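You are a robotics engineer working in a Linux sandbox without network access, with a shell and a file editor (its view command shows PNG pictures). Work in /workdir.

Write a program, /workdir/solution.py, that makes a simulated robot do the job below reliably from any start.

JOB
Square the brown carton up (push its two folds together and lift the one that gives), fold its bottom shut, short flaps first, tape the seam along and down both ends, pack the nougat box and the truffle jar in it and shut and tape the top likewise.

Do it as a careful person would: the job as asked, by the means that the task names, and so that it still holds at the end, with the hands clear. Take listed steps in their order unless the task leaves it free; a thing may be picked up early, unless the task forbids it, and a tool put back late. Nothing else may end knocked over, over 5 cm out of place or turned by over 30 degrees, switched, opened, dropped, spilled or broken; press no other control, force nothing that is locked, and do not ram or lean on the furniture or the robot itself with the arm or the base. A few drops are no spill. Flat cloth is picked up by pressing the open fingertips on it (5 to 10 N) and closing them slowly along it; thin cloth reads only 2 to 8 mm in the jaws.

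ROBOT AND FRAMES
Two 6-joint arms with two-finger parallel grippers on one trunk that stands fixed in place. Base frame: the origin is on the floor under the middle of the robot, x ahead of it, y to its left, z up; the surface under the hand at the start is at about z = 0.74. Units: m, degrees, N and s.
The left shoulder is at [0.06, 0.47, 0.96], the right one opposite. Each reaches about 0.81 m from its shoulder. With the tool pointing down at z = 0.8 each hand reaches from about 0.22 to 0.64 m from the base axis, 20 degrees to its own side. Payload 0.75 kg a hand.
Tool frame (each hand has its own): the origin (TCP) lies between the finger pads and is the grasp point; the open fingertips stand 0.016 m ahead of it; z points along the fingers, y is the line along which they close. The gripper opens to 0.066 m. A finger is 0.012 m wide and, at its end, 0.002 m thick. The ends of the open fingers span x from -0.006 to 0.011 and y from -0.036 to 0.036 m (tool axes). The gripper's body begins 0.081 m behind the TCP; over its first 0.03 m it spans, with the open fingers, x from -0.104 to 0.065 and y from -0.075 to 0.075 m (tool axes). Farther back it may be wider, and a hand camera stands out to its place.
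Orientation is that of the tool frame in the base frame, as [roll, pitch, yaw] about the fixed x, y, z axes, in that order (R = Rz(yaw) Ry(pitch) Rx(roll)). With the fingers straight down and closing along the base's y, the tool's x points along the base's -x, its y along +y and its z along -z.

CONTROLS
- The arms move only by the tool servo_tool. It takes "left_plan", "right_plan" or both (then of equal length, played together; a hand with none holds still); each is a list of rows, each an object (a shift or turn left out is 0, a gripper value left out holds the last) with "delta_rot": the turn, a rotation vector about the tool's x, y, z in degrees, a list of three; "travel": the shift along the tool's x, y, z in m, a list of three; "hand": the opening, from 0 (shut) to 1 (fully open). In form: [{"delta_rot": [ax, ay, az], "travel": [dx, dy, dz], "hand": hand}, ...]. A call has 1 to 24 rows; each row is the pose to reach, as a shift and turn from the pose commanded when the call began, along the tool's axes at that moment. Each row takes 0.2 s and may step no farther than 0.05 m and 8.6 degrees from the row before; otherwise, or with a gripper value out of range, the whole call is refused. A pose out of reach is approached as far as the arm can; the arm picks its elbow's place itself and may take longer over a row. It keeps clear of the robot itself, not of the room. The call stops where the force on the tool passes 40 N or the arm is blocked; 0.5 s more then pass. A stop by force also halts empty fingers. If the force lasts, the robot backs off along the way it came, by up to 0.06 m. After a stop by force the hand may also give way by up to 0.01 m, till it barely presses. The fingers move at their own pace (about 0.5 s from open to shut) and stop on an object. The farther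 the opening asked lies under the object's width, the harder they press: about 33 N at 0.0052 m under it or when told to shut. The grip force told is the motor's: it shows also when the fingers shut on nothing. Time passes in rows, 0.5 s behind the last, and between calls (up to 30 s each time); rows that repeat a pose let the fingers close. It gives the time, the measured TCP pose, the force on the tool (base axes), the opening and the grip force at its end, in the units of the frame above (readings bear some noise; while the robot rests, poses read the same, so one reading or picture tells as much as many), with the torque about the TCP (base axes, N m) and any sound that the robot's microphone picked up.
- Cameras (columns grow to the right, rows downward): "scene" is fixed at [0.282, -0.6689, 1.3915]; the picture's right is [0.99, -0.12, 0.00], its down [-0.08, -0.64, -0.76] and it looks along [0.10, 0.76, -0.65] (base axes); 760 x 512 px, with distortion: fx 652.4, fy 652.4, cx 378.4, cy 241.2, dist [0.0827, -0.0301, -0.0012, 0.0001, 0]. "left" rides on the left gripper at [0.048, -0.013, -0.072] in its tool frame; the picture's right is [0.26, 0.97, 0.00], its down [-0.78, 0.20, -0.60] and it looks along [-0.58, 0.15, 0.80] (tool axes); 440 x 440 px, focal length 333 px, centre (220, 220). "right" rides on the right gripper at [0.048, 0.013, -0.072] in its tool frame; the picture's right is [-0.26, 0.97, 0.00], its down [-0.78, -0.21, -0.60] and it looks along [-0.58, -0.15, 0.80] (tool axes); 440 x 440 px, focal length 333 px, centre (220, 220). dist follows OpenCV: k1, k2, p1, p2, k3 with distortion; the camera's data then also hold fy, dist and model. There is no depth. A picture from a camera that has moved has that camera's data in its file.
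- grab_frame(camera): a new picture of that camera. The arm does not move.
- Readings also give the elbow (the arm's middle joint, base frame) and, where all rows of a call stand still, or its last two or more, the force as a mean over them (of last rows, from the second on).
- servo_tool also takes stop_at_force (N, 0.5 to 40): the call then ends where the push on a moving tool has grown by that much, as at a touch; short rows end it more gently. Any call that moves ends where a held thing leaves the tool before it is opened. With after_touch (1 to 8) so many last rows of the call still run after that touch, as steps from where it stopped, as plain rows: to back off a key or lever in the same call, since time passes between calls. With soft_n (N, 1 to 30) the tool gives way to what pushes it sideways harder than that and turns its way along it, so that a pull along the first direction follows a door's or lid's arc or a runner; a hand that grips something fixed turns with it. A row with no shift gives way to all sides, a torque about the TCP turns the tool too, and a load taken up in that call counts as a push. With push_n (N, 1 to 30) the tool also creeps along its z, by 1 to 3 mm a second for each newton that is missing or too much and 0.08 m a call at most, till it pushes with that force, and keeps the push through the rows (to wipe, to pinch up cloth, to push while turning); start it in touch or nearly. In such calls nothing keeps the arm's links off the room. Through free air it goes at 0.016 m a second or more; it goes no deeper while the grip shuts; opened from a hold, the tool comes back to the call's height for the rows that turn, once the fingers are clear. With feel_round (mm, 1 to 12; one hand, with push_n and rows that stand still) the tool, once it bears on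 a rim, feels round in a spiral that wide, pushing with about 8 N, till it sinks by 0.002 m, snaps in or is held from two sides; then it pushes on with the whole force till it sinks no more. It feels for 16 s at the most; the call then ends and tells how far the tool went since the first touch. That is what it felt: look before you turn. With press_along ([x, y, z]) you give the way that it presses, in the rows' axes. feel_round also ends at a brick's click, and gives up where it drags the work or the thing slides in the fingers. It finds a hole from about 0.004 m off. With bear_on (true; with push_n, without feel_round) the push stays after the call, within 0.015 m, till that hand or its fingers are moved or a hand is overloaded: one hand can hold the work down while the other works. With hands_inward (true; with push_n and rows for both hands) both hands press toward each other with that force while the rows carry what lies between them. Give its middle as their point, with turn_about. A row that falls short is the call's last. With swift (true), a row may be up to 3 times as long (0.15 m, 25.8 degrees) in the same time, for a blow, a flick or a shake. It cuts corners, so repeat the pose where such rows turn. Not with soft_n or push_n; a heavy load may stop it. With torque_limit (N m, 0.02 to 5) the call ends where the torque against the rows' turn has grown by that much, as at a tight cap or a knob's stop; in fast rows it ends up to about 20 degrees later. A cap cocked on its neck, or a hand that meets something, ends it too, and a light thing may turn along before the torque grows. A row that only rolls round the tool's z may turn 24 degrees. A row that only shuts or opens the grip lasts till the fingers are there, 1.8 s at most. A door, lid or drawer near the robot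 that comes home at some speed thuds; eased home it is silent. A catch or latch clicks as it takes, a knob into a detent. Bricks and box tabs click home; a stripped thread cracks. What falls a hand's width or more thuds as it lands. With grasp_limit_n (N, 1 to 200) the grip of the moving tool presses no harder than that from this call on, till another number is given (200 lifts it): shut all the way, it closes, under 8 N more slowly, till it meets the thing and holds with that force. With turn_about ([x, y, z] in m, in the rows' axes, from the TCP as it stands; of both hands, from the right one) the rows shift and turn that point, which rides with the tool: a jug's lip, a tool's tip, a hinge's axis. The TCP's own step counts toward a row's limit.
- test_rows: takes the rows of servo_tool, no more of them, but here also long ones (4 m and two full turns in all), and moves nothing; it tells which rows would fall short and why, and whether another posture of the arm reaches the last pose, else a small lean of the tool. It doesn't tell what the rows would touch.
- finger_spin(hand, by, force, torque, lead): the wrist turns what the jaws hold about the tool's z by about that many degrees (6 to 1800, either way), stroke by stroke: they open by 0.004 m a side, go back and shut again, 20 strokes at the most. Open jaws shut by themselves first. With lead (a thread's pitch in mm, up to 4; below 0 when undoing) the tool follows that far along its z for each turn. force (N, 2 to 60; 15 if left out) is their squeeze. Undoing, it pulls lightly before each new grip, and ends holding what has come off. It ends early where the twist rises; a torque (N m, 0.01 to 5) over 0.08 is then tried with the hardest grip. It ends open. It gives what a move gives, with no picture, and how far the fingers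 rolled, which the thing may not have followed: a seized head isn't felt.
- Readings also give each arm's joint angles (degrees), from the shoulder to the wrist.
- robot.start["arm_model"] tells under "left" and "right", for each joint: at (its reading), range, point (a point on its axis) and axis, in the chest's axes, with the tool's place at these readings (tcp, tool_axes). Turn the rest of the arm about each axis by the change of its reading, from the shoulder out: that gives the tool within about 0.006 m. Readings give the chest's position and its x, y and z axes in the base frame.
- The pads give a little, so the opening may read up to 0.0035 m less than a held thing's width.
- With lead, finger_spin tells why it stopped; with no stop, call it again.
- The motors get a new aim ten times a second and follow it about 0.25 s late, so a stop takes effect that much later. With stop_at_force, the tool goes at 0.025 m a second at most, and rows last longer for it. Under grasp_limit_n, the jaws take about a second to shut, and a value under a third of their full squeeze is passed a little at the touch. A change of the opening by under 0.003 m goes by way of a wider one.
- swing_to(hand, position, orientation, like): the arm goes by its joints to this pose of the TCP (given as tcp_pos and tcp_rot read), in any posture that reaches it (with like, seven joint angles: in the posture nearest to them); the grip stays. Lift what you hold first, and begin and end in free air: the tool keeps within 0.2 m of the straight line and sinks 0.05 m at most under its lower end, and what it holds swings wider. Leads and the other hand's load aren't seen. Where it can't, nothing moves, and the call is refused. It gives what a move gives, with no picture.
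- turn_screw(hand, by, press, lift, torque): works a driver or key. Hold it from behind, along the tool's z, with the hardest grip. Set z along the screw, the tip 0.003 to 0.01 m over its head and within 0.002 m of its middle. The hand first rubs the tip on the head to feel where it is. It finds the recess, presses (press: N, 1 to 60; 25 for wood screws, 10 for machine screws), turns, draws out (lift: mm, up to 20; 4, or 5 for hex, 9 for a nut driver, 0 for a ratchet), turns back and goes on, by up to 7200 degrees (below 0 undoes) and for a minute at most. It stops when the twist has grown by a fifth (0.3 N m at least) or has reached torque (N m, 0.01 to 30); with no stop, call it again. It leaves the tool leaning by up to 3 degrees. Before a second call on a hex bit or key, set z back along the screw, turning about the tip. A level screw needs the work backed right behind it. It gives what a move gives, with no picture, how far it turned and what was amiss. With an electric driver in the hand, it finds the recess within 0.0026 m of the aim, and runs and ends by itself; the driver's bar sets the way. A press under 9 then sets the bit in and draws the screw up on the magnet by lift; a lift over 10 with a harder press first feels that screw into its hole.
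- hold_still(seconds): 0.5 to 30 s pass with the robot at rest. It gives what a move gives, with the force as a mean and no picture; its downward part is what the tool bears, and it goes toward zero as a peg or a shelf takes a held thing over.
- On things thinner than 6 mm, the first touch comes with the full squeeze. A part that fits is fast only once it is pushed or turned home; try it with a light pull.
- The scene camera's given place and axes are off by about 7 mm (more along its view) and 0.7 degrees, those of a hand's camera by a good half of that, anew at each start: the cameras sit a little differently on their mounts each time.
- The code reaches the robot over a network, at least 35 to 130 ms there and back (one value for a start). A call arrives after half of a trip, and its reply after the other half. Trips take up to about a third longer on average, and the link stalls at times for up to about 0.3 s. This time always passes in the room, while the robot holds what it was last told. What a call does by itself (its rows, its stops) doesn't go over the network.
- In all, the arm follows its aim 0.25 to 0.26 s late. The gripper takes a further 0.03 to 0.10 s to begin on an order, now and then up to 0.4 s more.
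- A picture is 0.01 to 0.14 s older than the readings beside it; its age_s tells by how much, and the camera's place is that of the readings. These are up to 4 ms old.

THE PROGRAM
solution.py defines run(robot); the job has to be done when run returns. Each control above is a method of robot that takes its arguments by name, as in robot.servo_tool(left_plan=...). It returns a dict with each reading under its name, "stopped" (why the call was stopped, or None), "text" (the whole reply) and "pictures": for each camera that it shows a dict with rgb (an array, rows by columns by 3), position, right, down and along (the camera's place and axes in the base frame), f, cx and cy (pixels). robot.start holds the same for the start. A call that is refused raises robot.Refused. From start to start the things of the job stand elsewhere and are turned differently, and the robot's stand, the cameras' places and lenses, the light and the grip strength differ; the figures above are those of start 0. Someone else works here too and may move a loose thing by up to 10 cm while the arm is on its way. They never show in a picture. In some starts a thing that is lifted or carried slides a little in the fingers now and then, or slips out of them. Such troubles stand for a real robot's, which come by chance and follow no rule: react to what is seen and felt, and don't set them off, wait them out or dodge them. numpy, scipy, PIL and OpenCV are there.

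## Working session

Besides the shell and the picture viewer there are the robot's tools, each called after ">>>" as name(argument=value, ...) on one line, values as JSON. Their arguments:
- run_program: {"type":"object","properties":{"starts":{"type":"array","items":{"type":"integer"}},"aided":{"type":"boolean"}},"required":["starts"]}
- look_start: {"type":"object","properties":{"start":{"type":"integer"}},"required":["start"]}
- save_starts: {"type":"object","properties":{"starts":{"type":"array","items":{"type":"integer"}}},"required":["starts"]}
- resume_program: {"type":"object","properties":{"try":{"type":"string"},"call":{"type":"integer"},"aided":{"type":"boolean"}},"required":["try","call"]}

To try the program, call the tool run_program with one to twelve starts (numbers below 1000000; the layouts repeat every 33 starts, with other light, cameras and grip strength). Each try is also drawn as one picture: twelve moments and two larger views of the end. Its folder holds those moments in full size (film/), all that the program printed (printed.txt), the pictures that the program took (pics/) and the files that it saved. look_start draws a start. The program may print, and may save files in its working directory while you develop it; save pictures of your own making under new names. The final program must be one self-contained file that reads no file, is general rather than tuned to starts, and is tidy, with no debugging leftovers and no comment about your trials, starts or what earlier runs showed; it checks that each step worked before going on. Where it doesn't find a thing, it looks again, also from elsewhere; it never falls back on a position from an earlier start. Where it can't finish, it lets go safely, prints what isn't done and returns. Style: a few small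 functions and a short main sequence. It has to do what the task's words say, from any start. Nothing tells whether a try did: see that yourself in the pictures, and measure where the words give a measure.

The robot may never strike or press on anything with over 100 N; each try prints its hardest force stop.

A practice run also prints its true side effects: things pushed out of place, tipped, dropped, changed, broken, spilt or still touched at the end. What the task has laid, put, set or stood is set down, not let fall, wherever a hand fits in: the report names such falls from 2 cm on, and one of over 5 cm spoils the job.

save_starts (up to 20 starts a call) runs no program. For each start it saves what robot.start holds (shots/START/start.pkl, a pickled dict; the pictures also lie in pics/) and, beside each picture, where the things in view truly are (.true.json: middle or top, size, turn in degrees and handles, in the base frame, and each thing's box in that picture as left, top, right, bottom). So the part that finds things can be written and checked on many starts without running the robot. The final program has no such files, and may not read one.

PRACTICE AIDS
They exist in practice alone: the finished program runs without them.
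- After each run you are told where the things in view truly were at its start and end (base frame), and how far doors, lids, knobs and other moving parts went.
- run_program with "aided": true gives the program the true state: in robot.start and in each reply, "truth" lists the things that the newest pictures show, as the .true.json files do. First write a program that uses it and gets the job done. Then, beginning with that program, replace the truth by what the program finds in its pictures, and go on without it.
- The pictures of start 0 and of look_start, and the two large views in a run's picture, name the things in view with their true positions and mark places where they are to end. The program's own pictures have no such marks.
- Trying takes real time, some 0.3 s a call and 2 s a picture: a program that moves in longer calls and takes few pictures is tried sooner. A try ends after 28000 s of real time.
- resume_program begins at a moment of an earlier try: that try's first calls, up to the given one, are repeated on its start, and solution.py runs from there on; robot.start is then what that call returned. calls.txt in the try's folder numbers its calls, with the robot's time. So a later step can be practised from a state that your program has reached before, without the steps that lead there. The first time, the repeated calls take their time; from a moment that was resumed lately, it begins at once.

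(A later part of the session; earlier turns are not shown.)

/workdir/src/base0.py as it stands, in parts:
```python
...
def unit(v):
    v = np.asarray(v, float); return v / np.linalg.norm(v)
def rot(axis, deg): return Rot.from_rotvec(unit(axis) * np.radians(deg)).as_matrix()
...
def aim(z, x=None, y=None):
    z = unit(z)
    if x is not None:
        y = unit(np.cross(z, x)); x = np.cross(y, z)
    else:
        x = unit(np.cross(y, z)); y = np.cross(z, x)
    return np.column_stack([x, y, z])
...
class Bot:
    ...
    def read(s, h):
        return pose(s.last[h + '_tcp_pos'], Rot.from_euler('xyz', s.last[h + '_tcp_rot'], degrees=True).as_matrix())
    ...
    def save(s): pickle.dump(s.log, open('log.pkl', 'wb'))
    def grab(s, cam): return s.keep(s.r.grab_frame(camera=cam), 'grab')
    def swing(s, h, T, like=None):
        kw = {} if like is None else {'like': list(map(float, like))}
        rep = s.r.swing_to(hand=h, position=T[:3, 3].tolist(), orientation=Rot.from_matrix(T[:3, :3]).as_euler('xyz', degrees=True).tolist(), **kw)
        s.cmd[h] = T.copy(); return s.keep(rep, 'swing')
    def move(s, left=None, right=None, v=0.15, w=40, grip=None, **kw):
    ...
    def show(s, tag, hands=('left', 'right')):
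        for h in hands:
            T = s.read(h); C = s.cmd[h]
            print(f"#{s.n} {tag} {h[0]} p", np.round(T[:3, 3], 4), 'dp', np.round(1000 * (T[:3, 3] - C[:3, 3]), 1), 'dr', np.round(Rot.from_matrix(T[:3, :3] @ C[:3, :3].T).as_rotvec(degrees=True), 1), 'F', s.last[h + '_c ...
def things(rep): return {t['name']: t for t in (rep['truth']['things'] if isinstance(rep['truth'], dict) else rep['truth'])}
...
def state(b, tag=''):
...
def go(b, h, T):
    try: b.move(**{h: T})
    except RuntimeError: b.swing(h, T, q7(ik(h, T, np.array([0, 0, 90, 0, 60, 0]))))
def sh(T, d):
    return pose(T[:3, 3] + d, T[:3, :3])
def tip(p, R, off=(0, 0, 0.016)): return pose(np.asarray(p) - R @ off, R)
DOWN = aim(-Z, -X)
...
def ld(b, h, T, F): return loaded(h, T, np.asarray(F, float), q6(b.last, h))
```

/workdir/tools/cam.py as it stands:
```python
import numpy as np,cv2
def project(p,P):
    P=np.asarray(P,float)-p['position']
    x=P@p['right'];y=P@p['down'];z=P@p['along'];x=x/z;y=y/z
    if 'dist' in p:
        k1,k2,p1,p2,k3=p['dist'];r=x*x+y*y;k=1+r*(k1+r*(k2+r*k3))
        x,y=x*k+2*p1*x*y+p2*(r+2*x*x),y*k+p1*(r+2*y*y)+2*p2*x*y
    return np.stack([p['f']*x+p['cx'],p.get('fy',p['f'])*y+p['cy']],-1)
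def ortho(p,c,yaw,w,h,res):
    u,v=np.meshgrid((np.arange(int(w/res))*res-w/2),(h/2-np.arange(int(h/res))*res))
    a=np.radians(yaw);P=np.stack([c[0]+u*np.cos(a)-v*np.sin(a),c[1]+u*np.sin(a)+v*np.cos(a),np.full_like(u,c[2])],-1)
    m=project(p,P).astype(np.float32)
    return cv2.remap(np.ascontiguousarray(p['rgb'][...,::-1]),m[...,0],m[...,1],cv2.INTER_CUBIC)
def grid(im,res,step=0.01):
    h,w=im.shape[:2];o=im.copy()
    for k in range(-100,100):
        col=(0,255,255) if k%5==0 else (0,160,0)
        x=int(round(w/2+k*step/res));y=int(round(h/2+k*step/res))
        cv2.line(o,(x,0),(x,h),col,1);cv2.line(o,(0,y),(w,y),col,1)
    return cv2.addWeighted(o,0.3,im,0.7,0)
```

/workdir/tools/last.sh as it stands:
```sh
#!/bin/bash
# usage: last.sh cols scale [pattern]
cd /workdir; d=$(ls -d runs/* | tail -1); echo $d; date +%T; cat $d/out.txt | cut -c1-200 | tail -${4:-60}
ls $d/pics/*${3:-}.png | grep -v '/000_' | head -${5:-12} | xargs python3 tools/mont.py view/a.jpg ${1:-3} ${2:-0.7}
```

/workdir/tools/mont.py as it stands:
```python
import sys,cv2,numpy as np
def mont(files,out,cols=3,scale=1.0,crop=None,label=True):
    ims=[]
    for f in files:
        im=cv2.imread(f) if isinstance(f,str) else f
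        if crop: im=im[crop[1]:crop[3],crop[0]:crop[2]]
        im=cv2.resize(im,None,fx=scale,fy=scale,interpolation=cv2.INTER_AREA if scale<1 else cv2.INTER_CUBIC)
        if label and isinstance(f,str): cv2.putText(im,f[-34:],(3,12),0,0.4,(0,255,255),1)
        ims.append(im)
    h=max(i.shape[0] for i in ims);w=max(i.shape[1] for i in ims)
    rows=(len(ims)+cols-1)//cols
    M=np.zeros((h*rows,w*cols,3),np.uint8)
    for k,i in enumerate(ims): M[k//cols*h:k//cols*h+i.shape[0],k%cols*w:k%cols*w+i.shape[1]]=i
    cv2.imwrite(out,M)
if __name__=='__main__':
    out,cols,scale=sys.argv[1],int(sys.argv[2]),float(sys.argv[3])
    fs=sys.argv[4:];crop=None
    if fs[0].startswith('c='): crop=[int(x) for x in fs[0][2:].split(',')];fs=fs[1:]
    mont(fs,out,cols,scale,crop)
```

>>> resume_program(try="runs/008_start26", call=6, aided=true)

```text
start 26: the program crashed; ended at 30 s after 12 calls; force stops 0; side effects: order back is still touched; order left is still touched; picture: runs/009_start26/film.png
truly, at the start (base frame, m): brown carton middle [0.455, 0.02, 0.742], turned -90.0 degrees; nougat box middle [0.508, 0.251, 0.757], turned -147.0 degrees; brown carton inside top [0.41, 0.02, 0.813], turned -90.0 degrees; truffle jar middle [0.363, -0.264, 0.776], turned -54.0 degrees; brown carton back bottom flap middle [0.369, -0.12, 0.751], turned to 0.0 degrees (shut 90.0, open 0.0); brown carton left bottom flap middle [0.373, 0.05, 0.748], turned to 0.0 degrees (shut 90.0, open 0.0); brown carton front bottom flap middle [0.369, 0.02, 0.742], turned to 0.0 degrees (shut 90.0, open 0.0); brown carton left wall middle [0.455, 0.05, 0.748], turned to 2.0 degrees (shut 90.0, open 0.0); brown carton back wall middle [0.455, -0.12, 0.751],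 turned to 178.0 degrees (shut 90.0, open 0.0); brown carton right wall middle [0.455, -0.15, 0.744], turned to 2.0 degrees (shut 90.0, open 0.0); brown carton left top flap middle [0.537, 0.05, 0.748], turned to 0.0 degrees (shut 90.0, open 0.0); brown carton back top flap middle [0.541, -0.12, 0.751], turned to 0.0 degrees (shut 90.0, open 0.0); brown carton right top flap middle [0.537, -0.15, 0.744], turned to -0.0 degrees (shut 90.0, open 0.0); brown carton front top flap middle [0.541, 0.02, 0.742], turned to 0.0 degrees (shut 90.0, open 0.0); red tape gun middle [0.489, -0.416, 0.769], turned 10.0 degrees
truly, at the end (base frame, m): brown carton middle [0.455, 0.02, 0.742], turned -90.0 degrees; nougat box middle [0.451, 0.496, 0.757], turned -178.0 degrees; brown carton inside top [0.411, 0.02, 0.814], turned -90.0 degrees; brown carton left wall middle [0.455, 0.05, 0.748], turned to 2.0 degrees (shut 90.0, open 0.0); brown carton right wall middle [0.455, -0.15, 0.744], turned to 2.0 degrees (shut 90.0, open 0.0); brown carton left top flap middle [0.538, 0.05, 0.748], turned to 0.0 degrees (shut 90.0, open 0.0); brown carton back wall middle [0.455, -0.12, 0.75], turned to 178.0 degrees (shut 90.0, open 0.0); brown carton right top flap middle [0.537, -0.15, 0.744], turned to -0.0 degrees (shut 90.0, open 0.0); brown carton left bottom flap middle [0.373, 0.051, 0.748], turned to 0.0 degrees (shut 90.0, open 0.0); brown carton back top flap middle [0.541, -0.12, 0.75], turned to 0.0 degrees (shut 90.0, open 0.0); brown carton front top flap middle [0.541, 0.02, 0.742], turned to 0.0 degrees (shut 90.0, open 0.0); brown carton back bottom flap middle [0.369, -0.119, 0.75], turned to 0.0 degrees (shut 90.0, open 0.0); brown carton front bottom flap middle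 [0.369, 0.021, 0.742], turned to 0.0 degrees (shut 90.0, open 0.0); red tape gun middle [0.497, -0.418, 0.769], turned 4.0 degrees; leaflet middle [0.824, -0.05, 0.873], turned -90.0 degrees
truly, parts that move: brown carton back bottom flap turns from 90 (shut) to 0 (open) degrees: 0 at the start, 0 to 0 on the way, 0 at the end; brown carton left bottom flap turns from 90 (shut) to 0 (open) degrees: 0 at the start, 0 to 0 on the way, 0 at the end; brown carton front bottom flap turns from 90 (shut) to 0 (open) degrees: 0 at the start, 0 to 0 on the way, 0 at the end; brown carton left wall turns from 90 (shut) to 0 (open) degrees: 2 at the start, 2 to 2 on the way, 2 at the end; brown carton back wall turns from 90 (shut) to 0 (open) degrees: 178 at the start, 178 to 178 on the way, 178 at the end; brown carton right wall turns from 90 (shut) to 0 (open) degrees: 2 at the start, 2 to 2 on the way, 2 at the end; brown carton left top flap turns from 90 (shut) to 0 (open) degrees: 0 at the start, 0 to 0 on the way, 0 at the end; brown carton back top flap turns from 90 (shut) to 0 (open) degrees: 0 at the start, 0 to 0 on the way, 0 at the end
Traceback (most recent call last):
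  File "solution.py", line 161, in run
    b.move(left=ld(b, 'left', L(0.12, 0.737), -F * Y), right=ld(b, 'right', Rp(-0.22, z), F * Y), v=0.04); state(b, f'F {F}')
    ~~~~~~^^^^^^^^^^^^^^^^^^^^^^^^^^^^^^^^^^^^^^^^^^^^^^^^^^^^^^^^^^^^^^^^^^^^^^^^^^^^^^^^^^^^^^^^^^^^^^^
  File "solution.py", line 132, in _move
    return _mv(s, left, right, **kw)
  File "solution.py", line 68, in move
    if 'stop_at_force' not in kw: s.grab('scene'); s.show('stop'); raise ValueError('stopped')
                                                                   ^^^^^^^^^^^^^^^^^^^^^^^^^^^
ValueError: stopped
```

```bash
cd /workdir; tools/last.sh 4 0.7 t
```

```text
runs/009_start26
11:50:24
#6 down r p [ 0.4686 -0.246   0.7792] dp [13.6 -4.1 25.5] dr [-0.3 -3.   0.1] F [-13.6, -2.9, 30.2] gap 0.0
#7 t=25  a=2.0 ([0.455, 0.02, 0.742], -90.0, 0) 
#9 t=27 F 10 a=2.0 ([0.455, 0.02, 0.742], -90.0, 0) 
#10 t=28 F 20 a=2.0 ([0.455, 0.02, 0.742], -90.0, 0) 
STOPPED 11 stopped in row 4 (right hand): the arm was blocked; the commanded pose is now the measured one
#12 stop l p [0.4592 0.1334 0.7556] dp [0. 0. 0.] dr [0. 0. 0.] F [-3.0, 1.3, 1.2] gap 0.0
#12 stop r p [ 0.4602 -0.2343  0.7615] dp [0. 0. 0.] dr [0. 0. 0.] F [1.8, -0.6, 0.3] gap 0.0
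```

View /workdir/view/a.jpg

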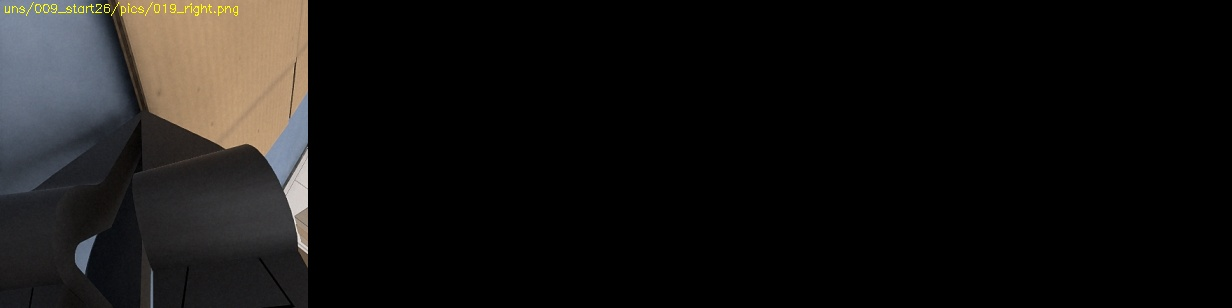

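```bash
cd /workdir; cat > exp/e4.py <<'E'
def alpha(b):
    T = things(b.log[-1]); return next(t['now'] if 'back' not in n else 180 - t['now'] for n, t in T.items() if 'wall' in n)
def run(robot):
    b = Bot(robot)
    try:
        RL = aim([0, -1, -0.9], -X); RR = aim([0, 1, -1.1], -X)
        b.move(grip={'left': 0, 'right': 0})
        L = lambda y, z: tip([0.455, y, z], RL)
        Rp = lambda y, z, R=RR: tip([0.455, y, z], R)
        go(b, 'left', L(0.185, 0.85)); go(b, 'right', Rp(-0.235, 0.85)); b.grab('scene')
        b.move(right=Rp(-0.235, 0.745)); b.move(right=Rp(-0.17, 0.745), v=.05); state(b)
        for z in (0.7435, 0.745, 0.7465, 0.748):
            b.move(left=L(0.185, 0.738), right=Rp(-0.185, z + .005)); b.move(left=L(0.18, 0.737), right=Rp(-0.18, z), v=.03); b.show('down', ['right'])
            b.move(left=L(0.17, 0.737), right=Rp(-0.17, z), v=0.03); state(b)
            for F in (10, 18, 26):
                b.move(left=ld(b, 'left', L(0.17, 0.737), -F * Y), right=ld(b, 'right', Rp(-0.17, z), F * Y), v=0.04); state(b, f'F {F}')
                if alpha(b) > 4: break
            b.show('F'); b.grab('right'); b.grab('left')
            if alpha(b) > 4: break
            b.move(left=L(0.185, 0.737), right=Rp(-0.185, z), v=0.05)
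    except ValueError: pass
    finally:
        b.save()
E
cat src/base0.py exp/e4.py > solution.py
```

```text
(no output)
```

>>> resume_program(try="runs/008_start26", call=6, aided=true)

```text
start 26: the program ran to its end; ended at 63 s after 42 calls; force stops 0; side effects: order left is still touched; picture: runs/010_start26/film.png
truly, at the start (base frame, m): brown carton middle [0.455, 0.02, 0.742], turned -90.0 degrees; nougat box middle [0.508, 0.251, 0.757], turned -147.0 degrees; brown carton inside top [0.41, 0.02, 0.813], turned -90.0 degrees; truffle jar middle [0.363, -0.264, 0.776], turned -54.0 degrees; brown carton back bottom flap middle [0.369, -0.12, 0.751], turned to 0.0 degrees (shut 90.0, open 0.0); brown carton left bottom flap middle [0.373, 0.05, 0.748], turned to 0.0 degrees (shut 90.0, open 0.0); brown carton front bottom flap middle [0.369, 0.02, 0.742], turned to 0.0 degrees (shut 90.0, open 0.0); brown carton left wall middle [0.455, 0.05, 0.748], turned to 2.0 degrees (shut 90.0, open 0.0); brown carton back wall middle [0.455, -0.12, 0.751], turned to 178.0 degrees (shut 90.0, open 0.0); brown carton right wall middle [0.455, -0.15, 0.744], turned to 2.0 degrees (shut 90.0, open 0.0); brown carton left top flap middle [0.537, 0.05, 0.748], turned to 0.0 degrees (shut 90.0, open 0.0); brown carton back top flap middle [0.541, -0.12, 0.751], turned to 0.0 degrees (shut 90.0, open 0.0); brown carton right top flap middle [0.537, -0.15, 0.744], turned to -0.0 degrees (shut 90.0, open 0.0); brown carton front top flap middle [0.541, 0.02, 0.742], turned to 0.0 degrees (shut 90.0, open 0.0); red tape gun middle [0.489, -0.416, 0.769], turned 10.0 degrees
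truly, at the end (base frame, m): brown carton middle [0.465, 0.114, 0.742], turned -98.0 degrees; nougat box middle [0.451, 0.496, 0.757], turned -178.0 degrees; brown carton inside top [0.421, 0.12, 0.813], turned -98.0 degrees; brown carton left wall middle [0.469, 0.144, 0.748], turned to 2.0 degrees (shut 90.0, open 0.0); brown carton left bottom flap middle [0.387, 0.155, 0.748], turned to 0.0 degrees (shut 90.0, open 0.0); brown carton left top flap middle [0.551, 0.133, 0.748], turned to 0.0 degrees (shut 90.0, open 0.0); brown carton front bottom flap middle [0.379, 0.126, 0.742], turned to 0.0 degrees (shut 90.0, open 0.0); brown carton front top flap middle [0.55, 0.102, 0.742], turned to 0.0 degrees (shut 90.0, open 0.0); brown carton right wall middle [0.442, -0.055, 0.744], turned to 2.0 degrees (shut 90.0, open 0.0); brown carton right top flap middle [0.523, -0.066, 0.744], turned to -0.0 degrees (shut 90.0, open 0.0); brown carton back wall middle [0.446, -0.025, 0.751], turned to 178.0 degrees (shut 90.0, open 0.0); brown carton back top flap middle [0.531, -0.036, 0.751], turned to 0.0 degrees (shut 90.0, open 0.0); brown carton back bottom flap middle [0.36, -0.013, 0.751], turned to 0.0 degrees (shut 90.0, open 0.0); red tape gun middle [0.491, -0.421, 0.769], turned 7.0 degrees; leaflet middle [0.824, -0.05, 0.873], turned -90.0 degrees
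truly, parts that move: brown carton back bottom flap turns from 90 (shut) to 0 (open) degrees: 0 at the start, 0 to 0 on the way, 0 at the end; brown carton left bottom flap turns from 90 (shut) to 0 (open) degrees: 0 at the start, 0 to 0 on the way, 0 at the end; brown carton front bottom flap turns from 90 (shut) to 0 (open) degrees: 0 at the start, 0 to 0 on the way, 0 at the end; brown carton left wall turns from 90 (shut) to 0 (open) degrees: 2 at the start, 2 to 2 on the way, 2 at the end; brown carton back wall turns from 90 (shut) to 0 (open) degrees: 178 at the start, 178 to 178 on the way, 178 at the end; brown carton right wall turns from 90 (shut) to 0 (open) degrees: 2 at the start, 2 to 2 on the way, 2 at the end; brown carton left top flap turns from 90 (shut) to 0 (open) degrees: 0 at the start, 0 to 0 on the way, 0 at the end; brown carton back top flap turns from 90 (shut) to 0 (open) degrees: 0 at the start, 0 to 0 on the way, 0 at the end
```

```bash
cd /workdir; tools/last.sh 4 0.7 t
```

```text
runs/010_start26
11:54:01
#6 t=25  a=2.0 None 
#8 down r p [ 0.4599 -0.1988  0.7588] dp [ 4.9 -8.   3.5] dr [-1.2 -0.3  0.2] F [-2.8, -0.9, 2.1] gap 0.0
#9 t=29  a=2.0 None 
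#10 t=30 F 10 a=2.0 None 
#11 t=31 F 18 a=2.0 None 
#12 t=32 F 26 a=2.0 None 
#12 F l p [0.4204 0.1251 0.7629] dp [6.1 5.6 3.3] dr [ 0.9 -0.8  0.5] F [0.1, 0.6, 0.1] gap 0.0
#12 F r p [ 0.4183 -0.1259  0.7662] dp [ 4.2 -8.5 -1.4] dr [-1.5 -0.4 -0.1] F [-5.1, -3.6, 1.6] gap 0.0
#17 down r p [ 0.4594 -0.1989  0.7575] dp [ 4.4 -8.1  0.7] dr [-1.1  0.  -0. ] F [-2.0, -1.4, 1.0] gap 0.0
#18 t=38  a=2.0 None 
#19 t=39 F 10 a=2.0 None 
#20 t=41 F 18 a=2.0 None 
#21 t=42 F 26 a=2.0 None 
#21 F l p [0.4214 0.1267 0.7638] dp [7.1 7.2 4.2] dr [ 1.1 -0.9  0.4] F [-4.4, 2.7, 3.5] gap 0.0
#21 F r p [ 0.4169 -0.1262  0.7651] dp [ 2.8 -8.8 -4. ] dr [-1.8 -0.4 -0. ] F [-4.2, -2.6, 1.0] gap 0.0
#26 down r p [ 0.4588 -0.1982  0.759 ] dp [ 3.8 -7.4  0.7] dr [-1.1 -0.1 -0. ] F [-2.8, -1.3, 1.3] gap 0.0
#27 t=47  a=2.0 None 
#28 t=49 F 10 a=2.0 None 
#29 t=50 F 18 a=2.0 None 
#30 t=51 F 26 a=2.0 None 
#30 F l p [0.4212 0.1259 0.764 ] dp [6.9 6.4 4.4] dr [ 1.  -0.9  0.4] F [-5.6, 2.3, 2.5] gap 0.0
#30 F r p [ 0.4173 -0.1268  0.7674] dp [ 3.2 -9.4 -3.2] dr [-1.8 -0.3 -0. ] F [-4.4, -3.0, 1.4] gap 0.0
#35 down r p [ 0.4583 -0.1987  0.7591] dp [ 3.3 -7.9 -0.7] dr [-1.1 -0.   0.1] F [-0.3, -1.4, -0.5] gap 0.0
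#36 t=57  a=2.0 ([0.465, 0.114, 0.742], -98.0, 0) 
#37 t=58 F 10 a=2.0 ([0.465, 0.114, 0.742], -98.0, 0) 
#38 t=60 F 18 a=2.0 ([0.465, 0.114, 0.742], -98.0, 0) 
#39 t=61 F 26 a=2.0 ([0.465, 0.114, 0.742], -98.0, 0) 
#39 F l p [0.4203 0.1267 0.7628] dp [6.  7.2 3.2] dr [ 1.1 -0.9  0.5] F [-4.3, 2.0, 2.6] gap 0.0
#39 F r p [ 0.4172 -0.1265  0.7684] dp [ 3.2 -9.1 -3.7] dr [-1.7 -0.1 -0.1] F [-4.2, -2.6, 0.4] gap 0.0
```

View /workdir/view/a.jpg

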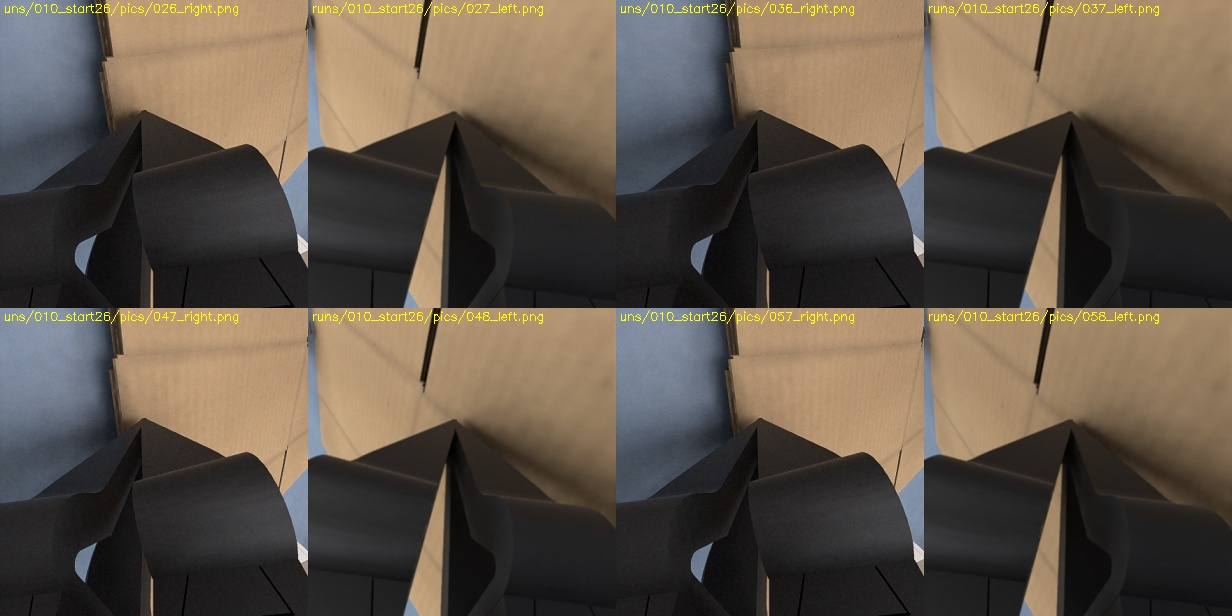

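```bash
cd /workdir; python3 - <<'E'
exec(open('/workdir/tools/fit0.py').read())
for l in pickle.load(open('runs/006_start26/log.pkl','rb'))[20:]:
    T=things(l)
    if l['kind']!='grab': print(l['n'],[t['now'] for n,t in T.items() if 'wall' in n],T.get('brown carton',{}).get('tilt'),l['right_contact_force'],l['left_contact_force'],l['right_finger_gap'])
L=pickle.load(open('runs/006_start26/log.pkl','rb'))
a=L[18]['pictures']['left']['rgb'][:220,100:300,::-1];b=L[19]['pictures']['right']['rgb'][:400,80:340,::-1]
c=cv2.imread('runs/010_start26/pics/026_right.png')[:220,100:260]
mont([a,b[:220],b[180:],c],'view/a.jpg',4,1.6)
print(things(L[30])['brown carton'],things(L[30])['brown carton inside'])
E
```

```text
21 [2.0, 2.0, 178.0] 0 [-7.8, -2.2, 4.5] [-6.1, 3.6, 4.9] 0.0281
22 [2.0, 2.0, 178.0] 0 [-1.3, -0.5, -1.8] [-5.9, 3.9, 3.6] 0.0278
23 [2.0, 2.0, 178.0] 2 [4.3, 0.7, -7.9] [-5.6, 3.8, 3.7] 0.0281
24 [2.0, 2.0, 178.0] 5 [2.8, 0.4, -6.7] [-5.0, 3.9, 4.4] 0.0283
26 [2.0, 2.0, 178.0] 9 [0.1, -0.2, -6.4] [-5.3, 2.7, 3.1] 0.0283
27 [2.0, 178.0, 2.0] 16 [-1.6, -1.3, -6.5] [-3.9, 3.0, 4.0] 0.0283
28 [2.0, 178.0, 2.0] 22 [-0.3, -0.9, -6.7] [-4.1, 3.1, 4.2] 0.0281
29 [2.0, 178.0, 2.0] 28 [-3.9, -2.8, -2.4] [-4.5, 3.5, 5.5] 0.0281
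30 [2.0, 178.0, 2.0] 33 [-7.8, -8.9, 2.3] [-3.3, 2.9, 3.4] 0.0283
32 [2.1, 177.9, 2.1] 23 [10.4, 5.7, -5.7] [-3.1, 2.6, 3.8] 0.0281
33 [2.1, 2.1, 177.9] 13 [2.6, 0.1, 2.7] [-1.8, 2.7, 3.7] 0.0281
34 [2.1, 2.1, 177.9] 4 [2.1, 0.2, 2.2] [-2.8, 3.0, 3.0] 0.0281
36 [2.1, 2.1, 177.9] 16 [-0.9, -0.9, -6.8] [-1.7, 3.8, 3.3] 0.0283
37 [2.1, 177.9, 2.1] 33 [-8.0, -8.2, 2.4] [-2.3, 3.3, 2.7] 0.0283
39 [2.1, 177.9, 2.1] 34 [-7.9, -18.9, 10.1] [-2.2, 4.2, 4.1] 0.029
40 [2.2, 177.8, 2.2] 23 [8.7, 4.1, -5.2] [-2.3, 3.4, 4.5] 0.0281
41 [2.2, 2.2, 177.8] 13 [2.0, 0.0, 3.8] [-1.1, 2.3, 3.7] 0.0281
43 [2.2, 2.2, 177.8] 12 [-0.5, -0.4, 1.0] [-0.6, 2.6, 3.4] 0.0281
{'name': 'brown carton', 'centre': [0.458, 0.04, 0.796], 'size': [0.2, 0.101, 0.004], 'yaw': -90.0, 'tilt': 33, 'foot_top_z': [0.74, 0.851]} {'name': 'brown carton inside', 'top': [0.413, 0.079, 0.856], 'size': [0.188, 0.128], 'yaw': -90.0}
```

View /workdir/view/a.jpg

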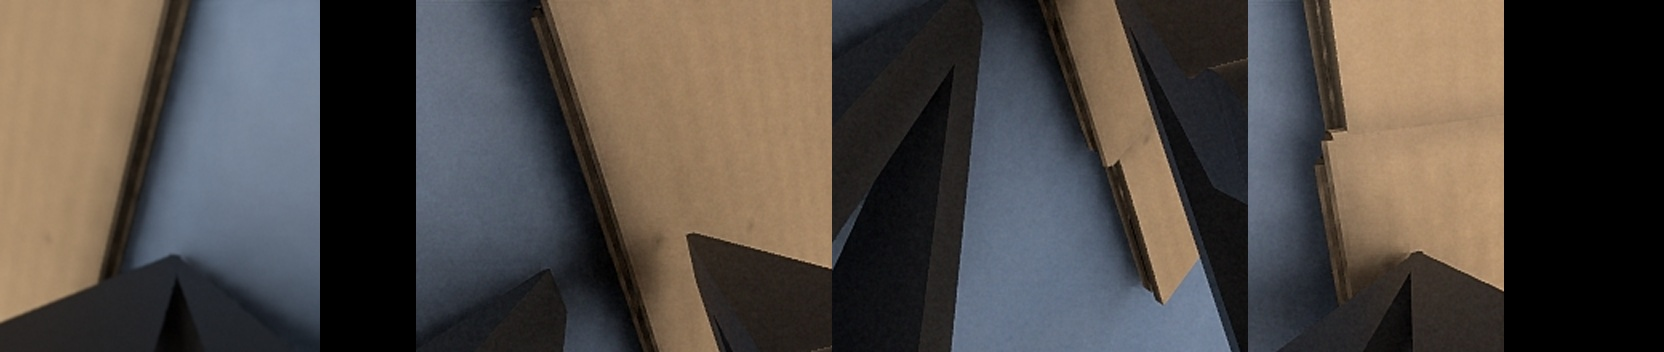

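```bash
cd /workdir; cat >> src/base0.py <<'E'
def alpha(b):
    T = things(b.log[-1]); return next((t['now'] if 'back' not in n else 180 - t['now'] for n, t in T.items() if 'wall' in n), -1)
def resync(b):
    for h in ('left', 'right'): b.swing(h, sh(b.read(h), 0.01 * Z), b.last[h + '_joint angles'])
def settle(b, tol=0.001, n=4, v=0.06, **goal):
    b.move(v=v, **goal)
    for i in range(n):
        e = {h: goal[h][:3, 3] - b.read(h)[:3, 3] for h in goal}
        e = {h: d for h, d in e.items() if np.linalg.norm(d * [.4, .4, 1]) > tol}
        if not e: break
        b.move(**{h: sh(b.cmd[h], np.clip(d * 0.8, -.006, .006)) for h, d in e.items()})
def touch(b, **start):
    b.move(**start); z = {}
    e0 = {h: b.read(h)[2, 3] - b.cmd[h][2, 3] for h in start}
    for i in range(12):
        todo = [h for h in start if h not in z]
        if not todo: break
        b.move(**{h: sh(b.cmd[h], -0.003 * Z) for h in todo})
        for h in todo:
            e = b.read(h)[2, 3] - b.cmd[h][2, 3]
            if i < 1: e0[h] = e
            elif e - e0[h] > 0.003: z[h] = b.read(h)[2, 3] - start[h][2, 3]
    b.move(**start)
    return z
E
cat > exp/e4.py <<'E'
def run(robot):
    b = Bot(robot)
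    try:
        resync(b); b.move(grip={'left': 0, 'right': 0}); b.grab('scene'); last = None
        for tilt, hl, hr in ((30, 0.003, 0.008), (30, 0.0015, 0.0065), (30, 0.0005, 0.005), (18, 0, 0.002), (8, 0, 0.002)):
            T = things(b.log[-1]); c = (np.array(T['brown carton left wall']['centre']) * .07 + np.array(T['brown carton back wall']['centre']) * .1) / .17; c[2] = 0
            u = unit(np.array(T['brown carton left wall']['centre']) - T['brown carton back wall']['centre']); u[2] = 0
            RL = rot(X, -tilt) @ DOWN; RR = rot(X, tilt) @ DOWN
            if tilt != last: dz = {'left': 0, 'right': 0}
            L = lambda y, z: tip(c + u * y + Z * (z + .74 + dz['left']), RL)
            Rp = lambda y, z: tip(c - u * y + Z * (z + .74 + dz['right']), RR)
            if tilt != last:
                b.move(left=L(.19, .06), right=Rp(.19, .06))
                dz = {h: v + .012 for h, v in touch(b, left=L(.19, .012), right=Rp(.19, .012)).items()}; print('dz', dz)
            last = tilt
            settle(b, .0005, left=L(.178, hl), right=Rp(.178, hr))
            print('TEST', tilt, hl, hr, (b.read('left') - L(0, 0))[2, 3].round(4), (b.read('right') - Rp(0, 0))[2, 3].round(4))
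            l0, r0 = sh(b.cmd['left'], -u * .007), sh(b.cmd['right'], u * .007)
            for F, lift in ((8, 0), (16, 0), (24, 0), (24, .008), (24, .016), (24, .03)):
                try: b.move(left=ld(b, 'left', l0, -F * u), right=ld(b, 'right', sh(r0, lift * Z), F * u), v=0.04)
                except ValueError: break
                print(F, lift, alpha(b), things(b.log[-1])['brown carton back wall']['pivot'], b.last['left_contact_force'], b.last['right_contact_force'])
                if alpha(b) > 4: break
                if F == 16: b.grab('right'); b.grab('left'); b.grab('scene')
            if alpha(b) > 4: b.grab('scene'); break
            b.move(left=L(.19, hl), right=Rp(.19, hr), v=0.05); b.move(left=L(.19, .04), right=Rp(.19, .04))
    except ValueError: pass
    finally:
        b.save()
E
cat src/base0.py exp/e4.py > solution.py
```

```text
(no output)
```

>>> resume_program(try="runs/008_start26", call=6, aided=true)

```text
start 26: the program crashed; ended at 17 s after 4 calls; force stops 0; side effects: none; picture: runs/011_start26/film.png
truly, at the start (base frame, m): brown carton middle [0.455, 0.02, 0.742], turned -90.0 degrees; nougat box middle [0.508, 0.251, 0.757], turned -147.0 degrees; brown carton inside top [0.41, 0.02, 0.813], turned -90.0 degrees; truffle jar middle [0.363, -0.264, 0.776], turned -54.0 degrees; brown carton back bottom flap middle [0.369, -0.12, 0.751], turned to 0.0 degrees (shut 90.0, open 0.0); brown carton left bottom flap middle [0.373, 0.05, 0.748], turned to 0.0 degrees (shut 90.0, open 0.0); brown carton front bottom flap middle [0.369, 0.02, 0.742], turned to 0.0 degrees (shut 90.0, open 0.0); brown carton left wall middle [0.455, 0.05, 0.748], turned to 2.0 degrees (shut 90.0, open 0.0); brown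 carton back wall middle [0.455, -0.12, 0.751], turned to 178.0 degrees (shut 90.0, open 0.0); brown carton right wall middle [0.455, -0.15, 0.744], turned to 2.0 degrees (shut 90.0, open 0.0); brown carton left top flap middle [0.537, 0.05, 0.748], turned to 0.0 degrees (shut 90.0, open 0.0); brown carton back top flap middle [0.541, -0.12, 0.751], turned to 0.0 degrees (shut 90.0, open 0.0); brown carton right top flap middle [0.537, -0.15, 0.744], turned to -0.0 degrees (shut 90.0, open 0.0); brown carton front top flap middle [0.541, 0.02, 0.742], turned to 0.0 degrees (shut 90.0, open 0.0); red tape gun middle [0.489, -0.416, 0.769], turned 10.0 degrees
truly, at the end (base frame, m): nougat box middle [0.451, 0.496, 0.757], turned -178.0 degrees; brown carton inside top [0.41, 0.02, 0.813], turned -90.0 degrees; truffle jar middle [0.332, -0.545, 0.776], turned -56.0 degrees; red tape gun middle [0.489, -0.416, 0.769], turned 10.0 degrees; brown carton right bottom flap middle [0.373, -0.15, 0.744], turned to -0.0 degrees (shut 90.0, open 0.0)
truly, parts that move: brown carton back bottom flap turns from 90 (shut) to 0 (open) degrees: 0 at the start, 0 to 0 on the way, 0 at the end; brown carton left bottom flap turns from 90 (shut) to 0 (open) degrees: 0 at the start, 0 to 0 on the way, 0 at the end; brown carton front bottom flap turns from 90 (shut) to 0 (open) degrees: 0 at the start, 0 to 0 on the way, 0 at the end; brown carton left wall turns from 90 (shut) to 0 (open) degrees: 2 at the start, 2 to 2 on the way, 2 at the end; brown carton back wall turns from 90 (shut) to 0 (open) degrees: 178 at the start, 178 to 178 on the way, 178 at the end; brown carton right wall turns from 90 (shut) to 0 (open) degrees: 2 at the start, 2 to 2 on the way, 2 at the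 end; brown carton left top flap turns from 90 (shut) to 0 (open) degrees: 0 at the start, 0 to 0 on the way, 0 at the end; brown carton back top flap turns from 90 (shut) to 0 (open) degrees: 0 at the start, 0 to 0 on the way, 0 at the end
Traceback (most recent call last):
  File "solution.py", line 175, in run
    T = things(b.log[-1]); c = (np.array(T['brown carton left wall']['centre']) * .07 + np.array(T['brown carton back wall']['centre']) * .1) / .17; c[2] = 0
                                         ~^^^^^^^^^^^^^^^^^^^^^^^^^^
KeyError: 'brown carton left wall'
```

```bash
cd /workdir; tools/last.sh 4 0.7 t;  d=$(ls -d runs/* | tail -1); ls $d/pics/*t.png | grep -v /000 | xargs python3 tools/mont.py view/a.jpg 6 1.5 c=130,80,290,220
```

```text
runs/011_start26
11:55:35ls: cannot access 'runs/011_start26/pics/*t.png': No such file or directory
Traceback (most recent call last):
  File "/workdir/tools/mont.py", line 18, in <module>
    if fs[0].startswith('c='): crop=[int(x) for x in fs[0][2:].split(',')];fs=fs[1:]
       ~~^^^
IndexError: list index out of range
ls: cannot access 'runs/011_start26/pics/*t.png': No such file or directory
Traceback (most recent call last):
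  File "/workdir/tools/mont.py", line 19, in <module>
    mont(fs,out,cols,scale,crop)
    ~~~~^^^^^^^^^^^^^^^^^^^^^^^^
  File "/workdir/tools/mont.py", line 10, in mont
    h=max(i.shape[0] for i in ims);w=max(i.shape[1] for i in ims)
ValueError: max() iterable argument is empty
```

View /workdir/view/a.jpg

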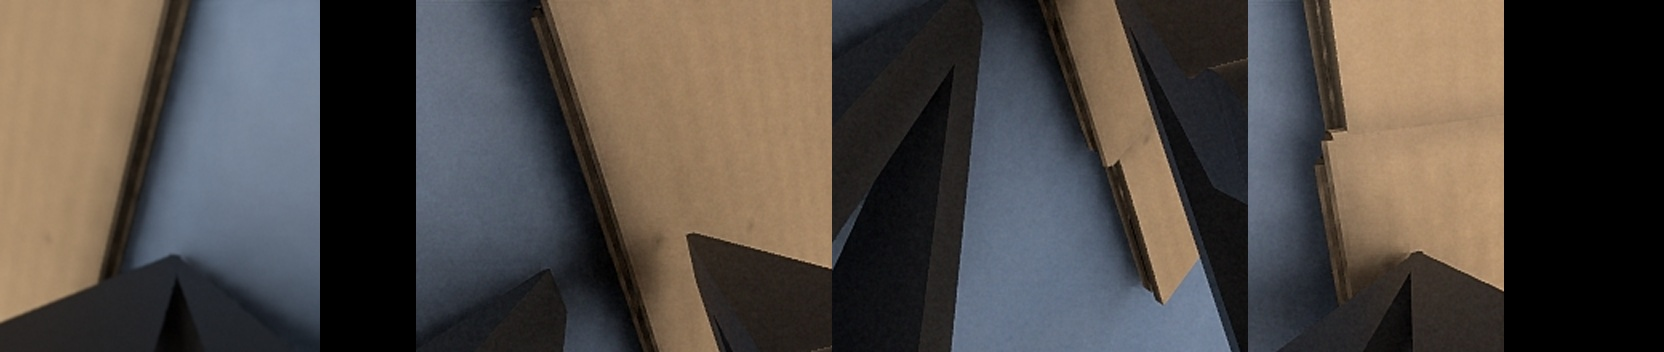

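```bash
cd /workdir; python3 - <<'E'
s=open('exp/e4.py').read()
i=s.index("            T = things");j=s.index("            RL =")
s=s[:i]+"""            t = things(b.log[-1])['brown carton inside']; u = -rot(Z, t['yaw']) @ X; c = np.array(t['top']) + 0.0445 * np.cross(u, Z) - 0.07 * u; c[2] = 0
"""+s[j:]
s=s.replace("things(b.log[-1])['brown carton back wall']['pivot']","things(b.log[-1])['brown carton inside']['top'], round(b.read('left')[1, 3] - b.read('right')[1, 3], 3)")
s=s.replace("            l0, r0 =","            b.grab('scene')\n            l0, r0 =")
open('exp/e4.py','w').write(s)
E
cat src/base0.py exp/e4.py > solution.py
```

```text
(no output)
```

>>> resume_program(try="runs/008_start26", call=6, aided=true)

```text
start 26: the program ran to its end; ended at 102 s after 105 calls; force stops 0; side effects: none; picture: runs/012_start26/film.png
truly, at the start (base frame, m): brown carton middle [0.455, 0.02, 0.742], turned -90.0 degrees; nougat box middle [0.508, 0.251, 0.757], turned -147.0 degrees; brown carton inside top [0.41, 0.02, 0.813], turned -90.0 degrees; truffle jar middle [0.363, -0.264, 0.776], turned -54.0 degrees; brown carton back bottom flap middle [0.369, -0.12, 0.751], turned to 0.0 degrees (shut 90.0, open 0.0); brown carton left bottom flap middle [0.373, 0.05, 0.748], turned to 0.0 degrees (shut 90.0, open 0.0); brown carton front bottom flap middle [0.369, 0.02, 0.742], turned to 0.0 degrees (shut 90.0, open 0.0); brown carton left wall middle [0.455, 0.05, 0.748], turned to 2.0 degrees (shut 90.0, open 0.0); brown carton back wall middle [0.455, -0.12, 0.751], turned to 178.0 degrees (shut 90.0, open 0.0); brown carton right wall middle [0.455, -0.15, 0.744], turned to 2.0 degrees (shut 90.0, open 0.0); brown carton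 left top flap middle [0.537, 0.05, 0.748], turned to 0.0 degrees (shut 90.0, open 0.0); brown carton back top flap middle [0.541, -0.12, 0.751], turned to 0.0 degrees (shut 90.0, open 0.0); brown carton right top flap middle [0.537, -0.15, 0.744], turned to -0.0 degrees (shut 90.0, open 0.0); brown carton front top flap middle [0.541, 0.02, 0.742], turned to 0.0 degrees (shut 90.0, open 0.0); red tape gun middle [0.489, -0.416, 0.769], turned 10.0 degrees
truly, at the end (base frame, m): brown carton middle [0.472, 0.026, 0.742], turned -90.0 degrees; nougat box middle [0.451, 0.496, 0.757], turned -178.0 degrees; brown carton inside top [0.427, 0.026, 0.813], turned -90.0 degrees; brown carton left wall middle [0.472, 0.056, 0.748], turned to 2.0 degrees (shut 90.0, open 0.0); brown carton right wall middle [0.471, -0.144, 0.744], turned to 2.0 degrees (shut 90.0, open 0.0); brown carton left bottom flap middle [0.39, 0.057, 0.748], turned to 0.0 degrees (shut 90.0, open 0.0); brown carton back wall middle [0.471, -0.114, 0.751], turned to 178.0 degrees (shut 90.0, open 0.0); brown carton right bottom flap middle [0.388, -0.144, 0.744], turned to 0.0 degrees (shut 90.0, open 0.0); brown carton right top flap middle [0.553, -0.145, 0.744], turned to -0.0 degrees (shut 90.0, open 0.0); brown carton left top flap middle [0.554, 0.056, 0.748], turned to 0.0 degrees (shut 90.0, open 0.0); brown carton front bottom flap middle [0.386, 0.027, 0.742], turned to 0.1 degrees (shut 90.0, open 0.0); brown carton back bottom flap middle [0.385, -0.113, 0.751], turned to 0.0 degrees (shut 90.0, open 0.0); brown carton back top flap middle [0.557, -0.114, 0.751], turned to 0.0 degrees (shut 90.0, open 0.0); brown carton front top flap middle [0.558, 0.025, 0.742], turned to 0.0 degrees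 (shut 90.0, open 0.0); red tape gun middle [0.489, -0.416, 0.769], turned 10.0 degrees; leaflet middle [0.824, -0.05, 0.873], turned -90.0 degrees
truly, parts that move: brown carton back bottom flap turns from 90 (shut) to 0 (open) degrees: 0 at the start, 0 to 0 on the way, 0 at the end; brown carton left bottom flap turns from 90 (shut) to 0 (open) degrees: 0 at the start, 0 to 0 on the way, 0 at the end; brown carton front bottom flap turns from 90 (shut) to 0 (open) degrees: 0 at the start, 0 to 0.1 on the way, 0.1 at the end; brown carton left wall turns from 90 (shut) to 0 (open) degrees: 2 at the start, 2 to 2.5 on the way, 2 at the end; brown carton back wall turns from 90 (shut) to 0 (open) degrees: 178 at the start, 177.4 to 178 on the way, 178 at the end; brown carton right wall turns from 90 (shut) to 0 (open) degrees: 2 at the start, 2 to 2.5 on the way, 2 at the end; brown carton left top flap turns from 90 (shut) to 0 (open) degrees: 0 at the start, 0 to 0 on the way, 0 at the end; brown carton back top flap turns from 90 (shut) to 0 (open) degrees: 0 at the start, 0 to 0 on the way, 0 at the end
```

```bash
cd /workdir; tools/last.sh 4 0.7 t;  d=$(ls -d runs/* | tail -1); ls $d/pics/*t.png | grep -v /000 | xargs python3 tools/mont.py view/a.jpg 6 1.5 c=130,80,290,220
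```

```text
runs/012_start26
11:58:27
dz {'left': np.float64(0.000543593539448984), 'right': np.float64(0.000243593539449017)}
TEST 30 0.003 0.008 0.0016 0.0064
8 0 2.1 [0.412, 0.022, 0.814] 0.358 [-7.1, 13.5, 3.1] [-7.4, -11.1, 2.7]
16 0 2.5 [0.412, 0.021, 0.814] 0.357 [-2.0, 20.0, 4.3] [-6.6, -19.8, 1.2]
STOPPED 23 stopped in row 4 (right hand): the arm was blocked; the commanded pose is now the measured one
#24 stop l p [0.4542 0.1296 0.7578] dp [0. 0. 0.] dr [0. 0. 0.] F [-3.0, 1.7, -0.4] gap 0.0
#24 stop r p [ 0.4553 -0.2288  0.7628] dp [0. 0. 0.] dr [0. 0. 0.] F [1.1, -1.1, -0.1] gap 0.0
TEST 30 0.0015 0.0065 0.0018 0.007
8 0 2.0 [0.414, 0.021, 0.814] 0.359 [-6.4, 14.3, 2.9] [-7.7, -11.7, 4.0]
16 0 2.0 [0.414, 0.021, 0.813] 0.359 [-7.9, 22.8, 4.3] [-9.0, -20.4, 3.7]
STOPPED 38 stopped in row 4 (right hand): the arm was blocked; the commanded pose is now the measured one
#39 stop l p [0.459  0.1299 0.7549] dp [0. 0. 0.] dr [0. 0. 0.] F [-2.3, 0.9, 0.8] gap 0.0
#39 stop r p [ 0.4599 -0.2298  0.7603] dp [0. 0. 0.] dr [0. 0. 0.] F [1.3, -0.5, -0.4] gap 0.0
TEST 30 0.0005 0.005 0.0004 0.0054
8 0 2.0 [0.416, 0.022, 0.814] 0.359 [-7.9, 14.1, 4.2] [-7.5, -11.6, 5.3]
16 0 2.0 [0.417, 0.022, 0.813] 0.358 [-4.6, 20.3, 3.7] [-8.2, -20.3, 3.6]
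STOPPED 53 stopped in row 4 (right hand): the arm was blocked; the commanded pose is now the measured one
#54 stop l p [0.4616 0.131  0.7546] dp [0. 0. 0.] dr [0. 0. 0.] F [-2.2, 1.9, 0.0] gap 0.0
#54 stop r p [ 0.4626 -0.2288  0.7601] dp [0. 0. 0.] dr [0. 0. 0.] F [0.6, -1.0, -0.6] gap 0.0
dz {'left': np.float64(0.0007830957392775846), 'right': np.float64(0.0005830957392776066)}
TEST 18 0 0.002 0.0004 0.0018
8 0 2.0 [0.421, 0.023, 0.813] 0.351 [-8.2, 14.6, 4.4] [-9.6, -13.5, 3.5]
16 0 2.0 [0.422, 0.023, 0.814] 0.35 [-7.8, 20.7, 3.3] [-2.4, -18.2, 2.7]
STOPPED 76 stopped in row 4 (right hand): the arm was blocked; the commanded pose is now the measured one
#77 stop l p [0.4613 0.1277 0.757 ] dp [0. 0. 0.] dr [0. 0. 0.] F [-4.3, 2.5, -0.5] gap 0.0
#77 stop r p [ 0.4696 -0.224   0.7582] dp [0. 0. 0.] dr [0. 0. 0.] F [1.0, -0.1, -1.2] gap 0.0
dz {'right': np.float64(0.0004557109001348432), 'left': np.float64(0.0005557109001348322)}
TEST 8 0 0.002 0.0002 0.0024
8 0 2.0 [0.426, 0.027, 0.813] 0.347 [-7.7, 14.5, 5.6] [-7.2, -12.1, 6.1]
16 0 2.0 [0.427, 0.026, 0.814] 0.346 [-9.1, 24.0, 3.3] [-7.0, -20.2, 4.1]
STOPPED 102 stopped in row 4 (right hand): the arm was blocked (hand on something outside); the commanded pose is now the measured one
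#103 stop l p [0.4688 0.1274 0.7572] dp [0. 0. 0.] dr [0. 0. 0.] F [-3.6, 3.1, 0.3] gap 0.0
#103 stop r p [ 0.4725 -0.2196  0.7586] dp [0. 0. 0.] dr [0. 0. 0.] F [3.3, 1.8, -0.6] gap 0.0
```

View /workdir/view/a.jpg

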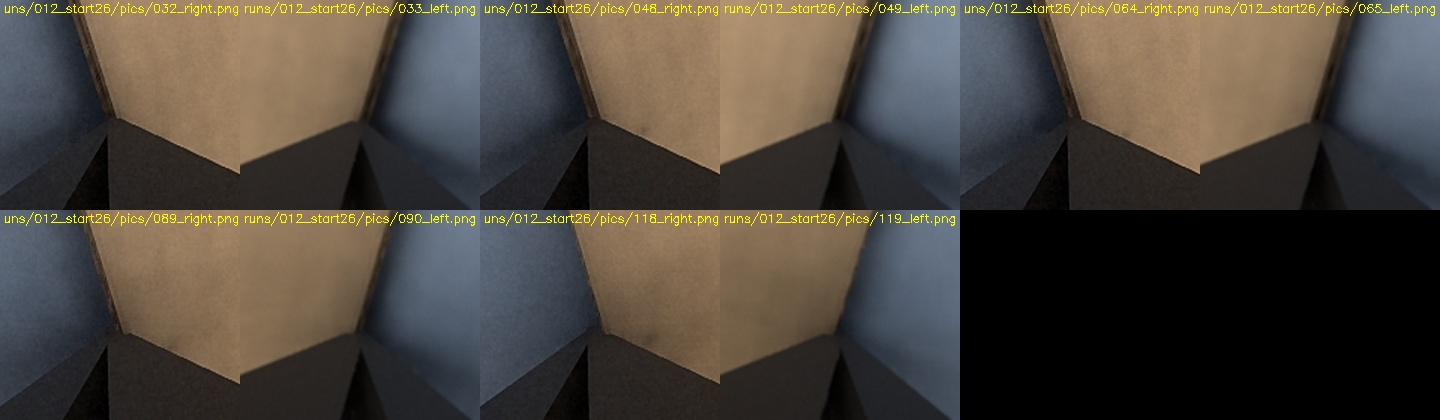

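```bash
cd /workdir; python3 - <<'E'
s=open('exp/e4.py').read()
s=s.replace("((8, 0), (16, 0), (24, 0), (24, .008), (24, .016), (24, .03))","((14, 0), (14, .012), (14, .024), (14, .05))")
s=s.replace("if F == 16: b.grab('right'); b.grab('left'); b.grab('scene')","if lift == .012: b.grab('right'); b.grab('left'); b.grab('scene')")
s=s.replace("((30, 0.003, 0.008), (30, 0.0015, 0.0065), (30, 0.0005, 0.005), (18, 0, 0.002), (8, 0, 0.002))","((8, 0, 0.002), (18, 0, 0.002), (30, 0.0005, 0.005), (30, 0.0015, 0.0065), (30, 0.003, 0.008))")
open('exp/e4.py','w').write(s)
E
cat src/base0.py exp/e4.py > solution.py
```

```text
(no output)
```

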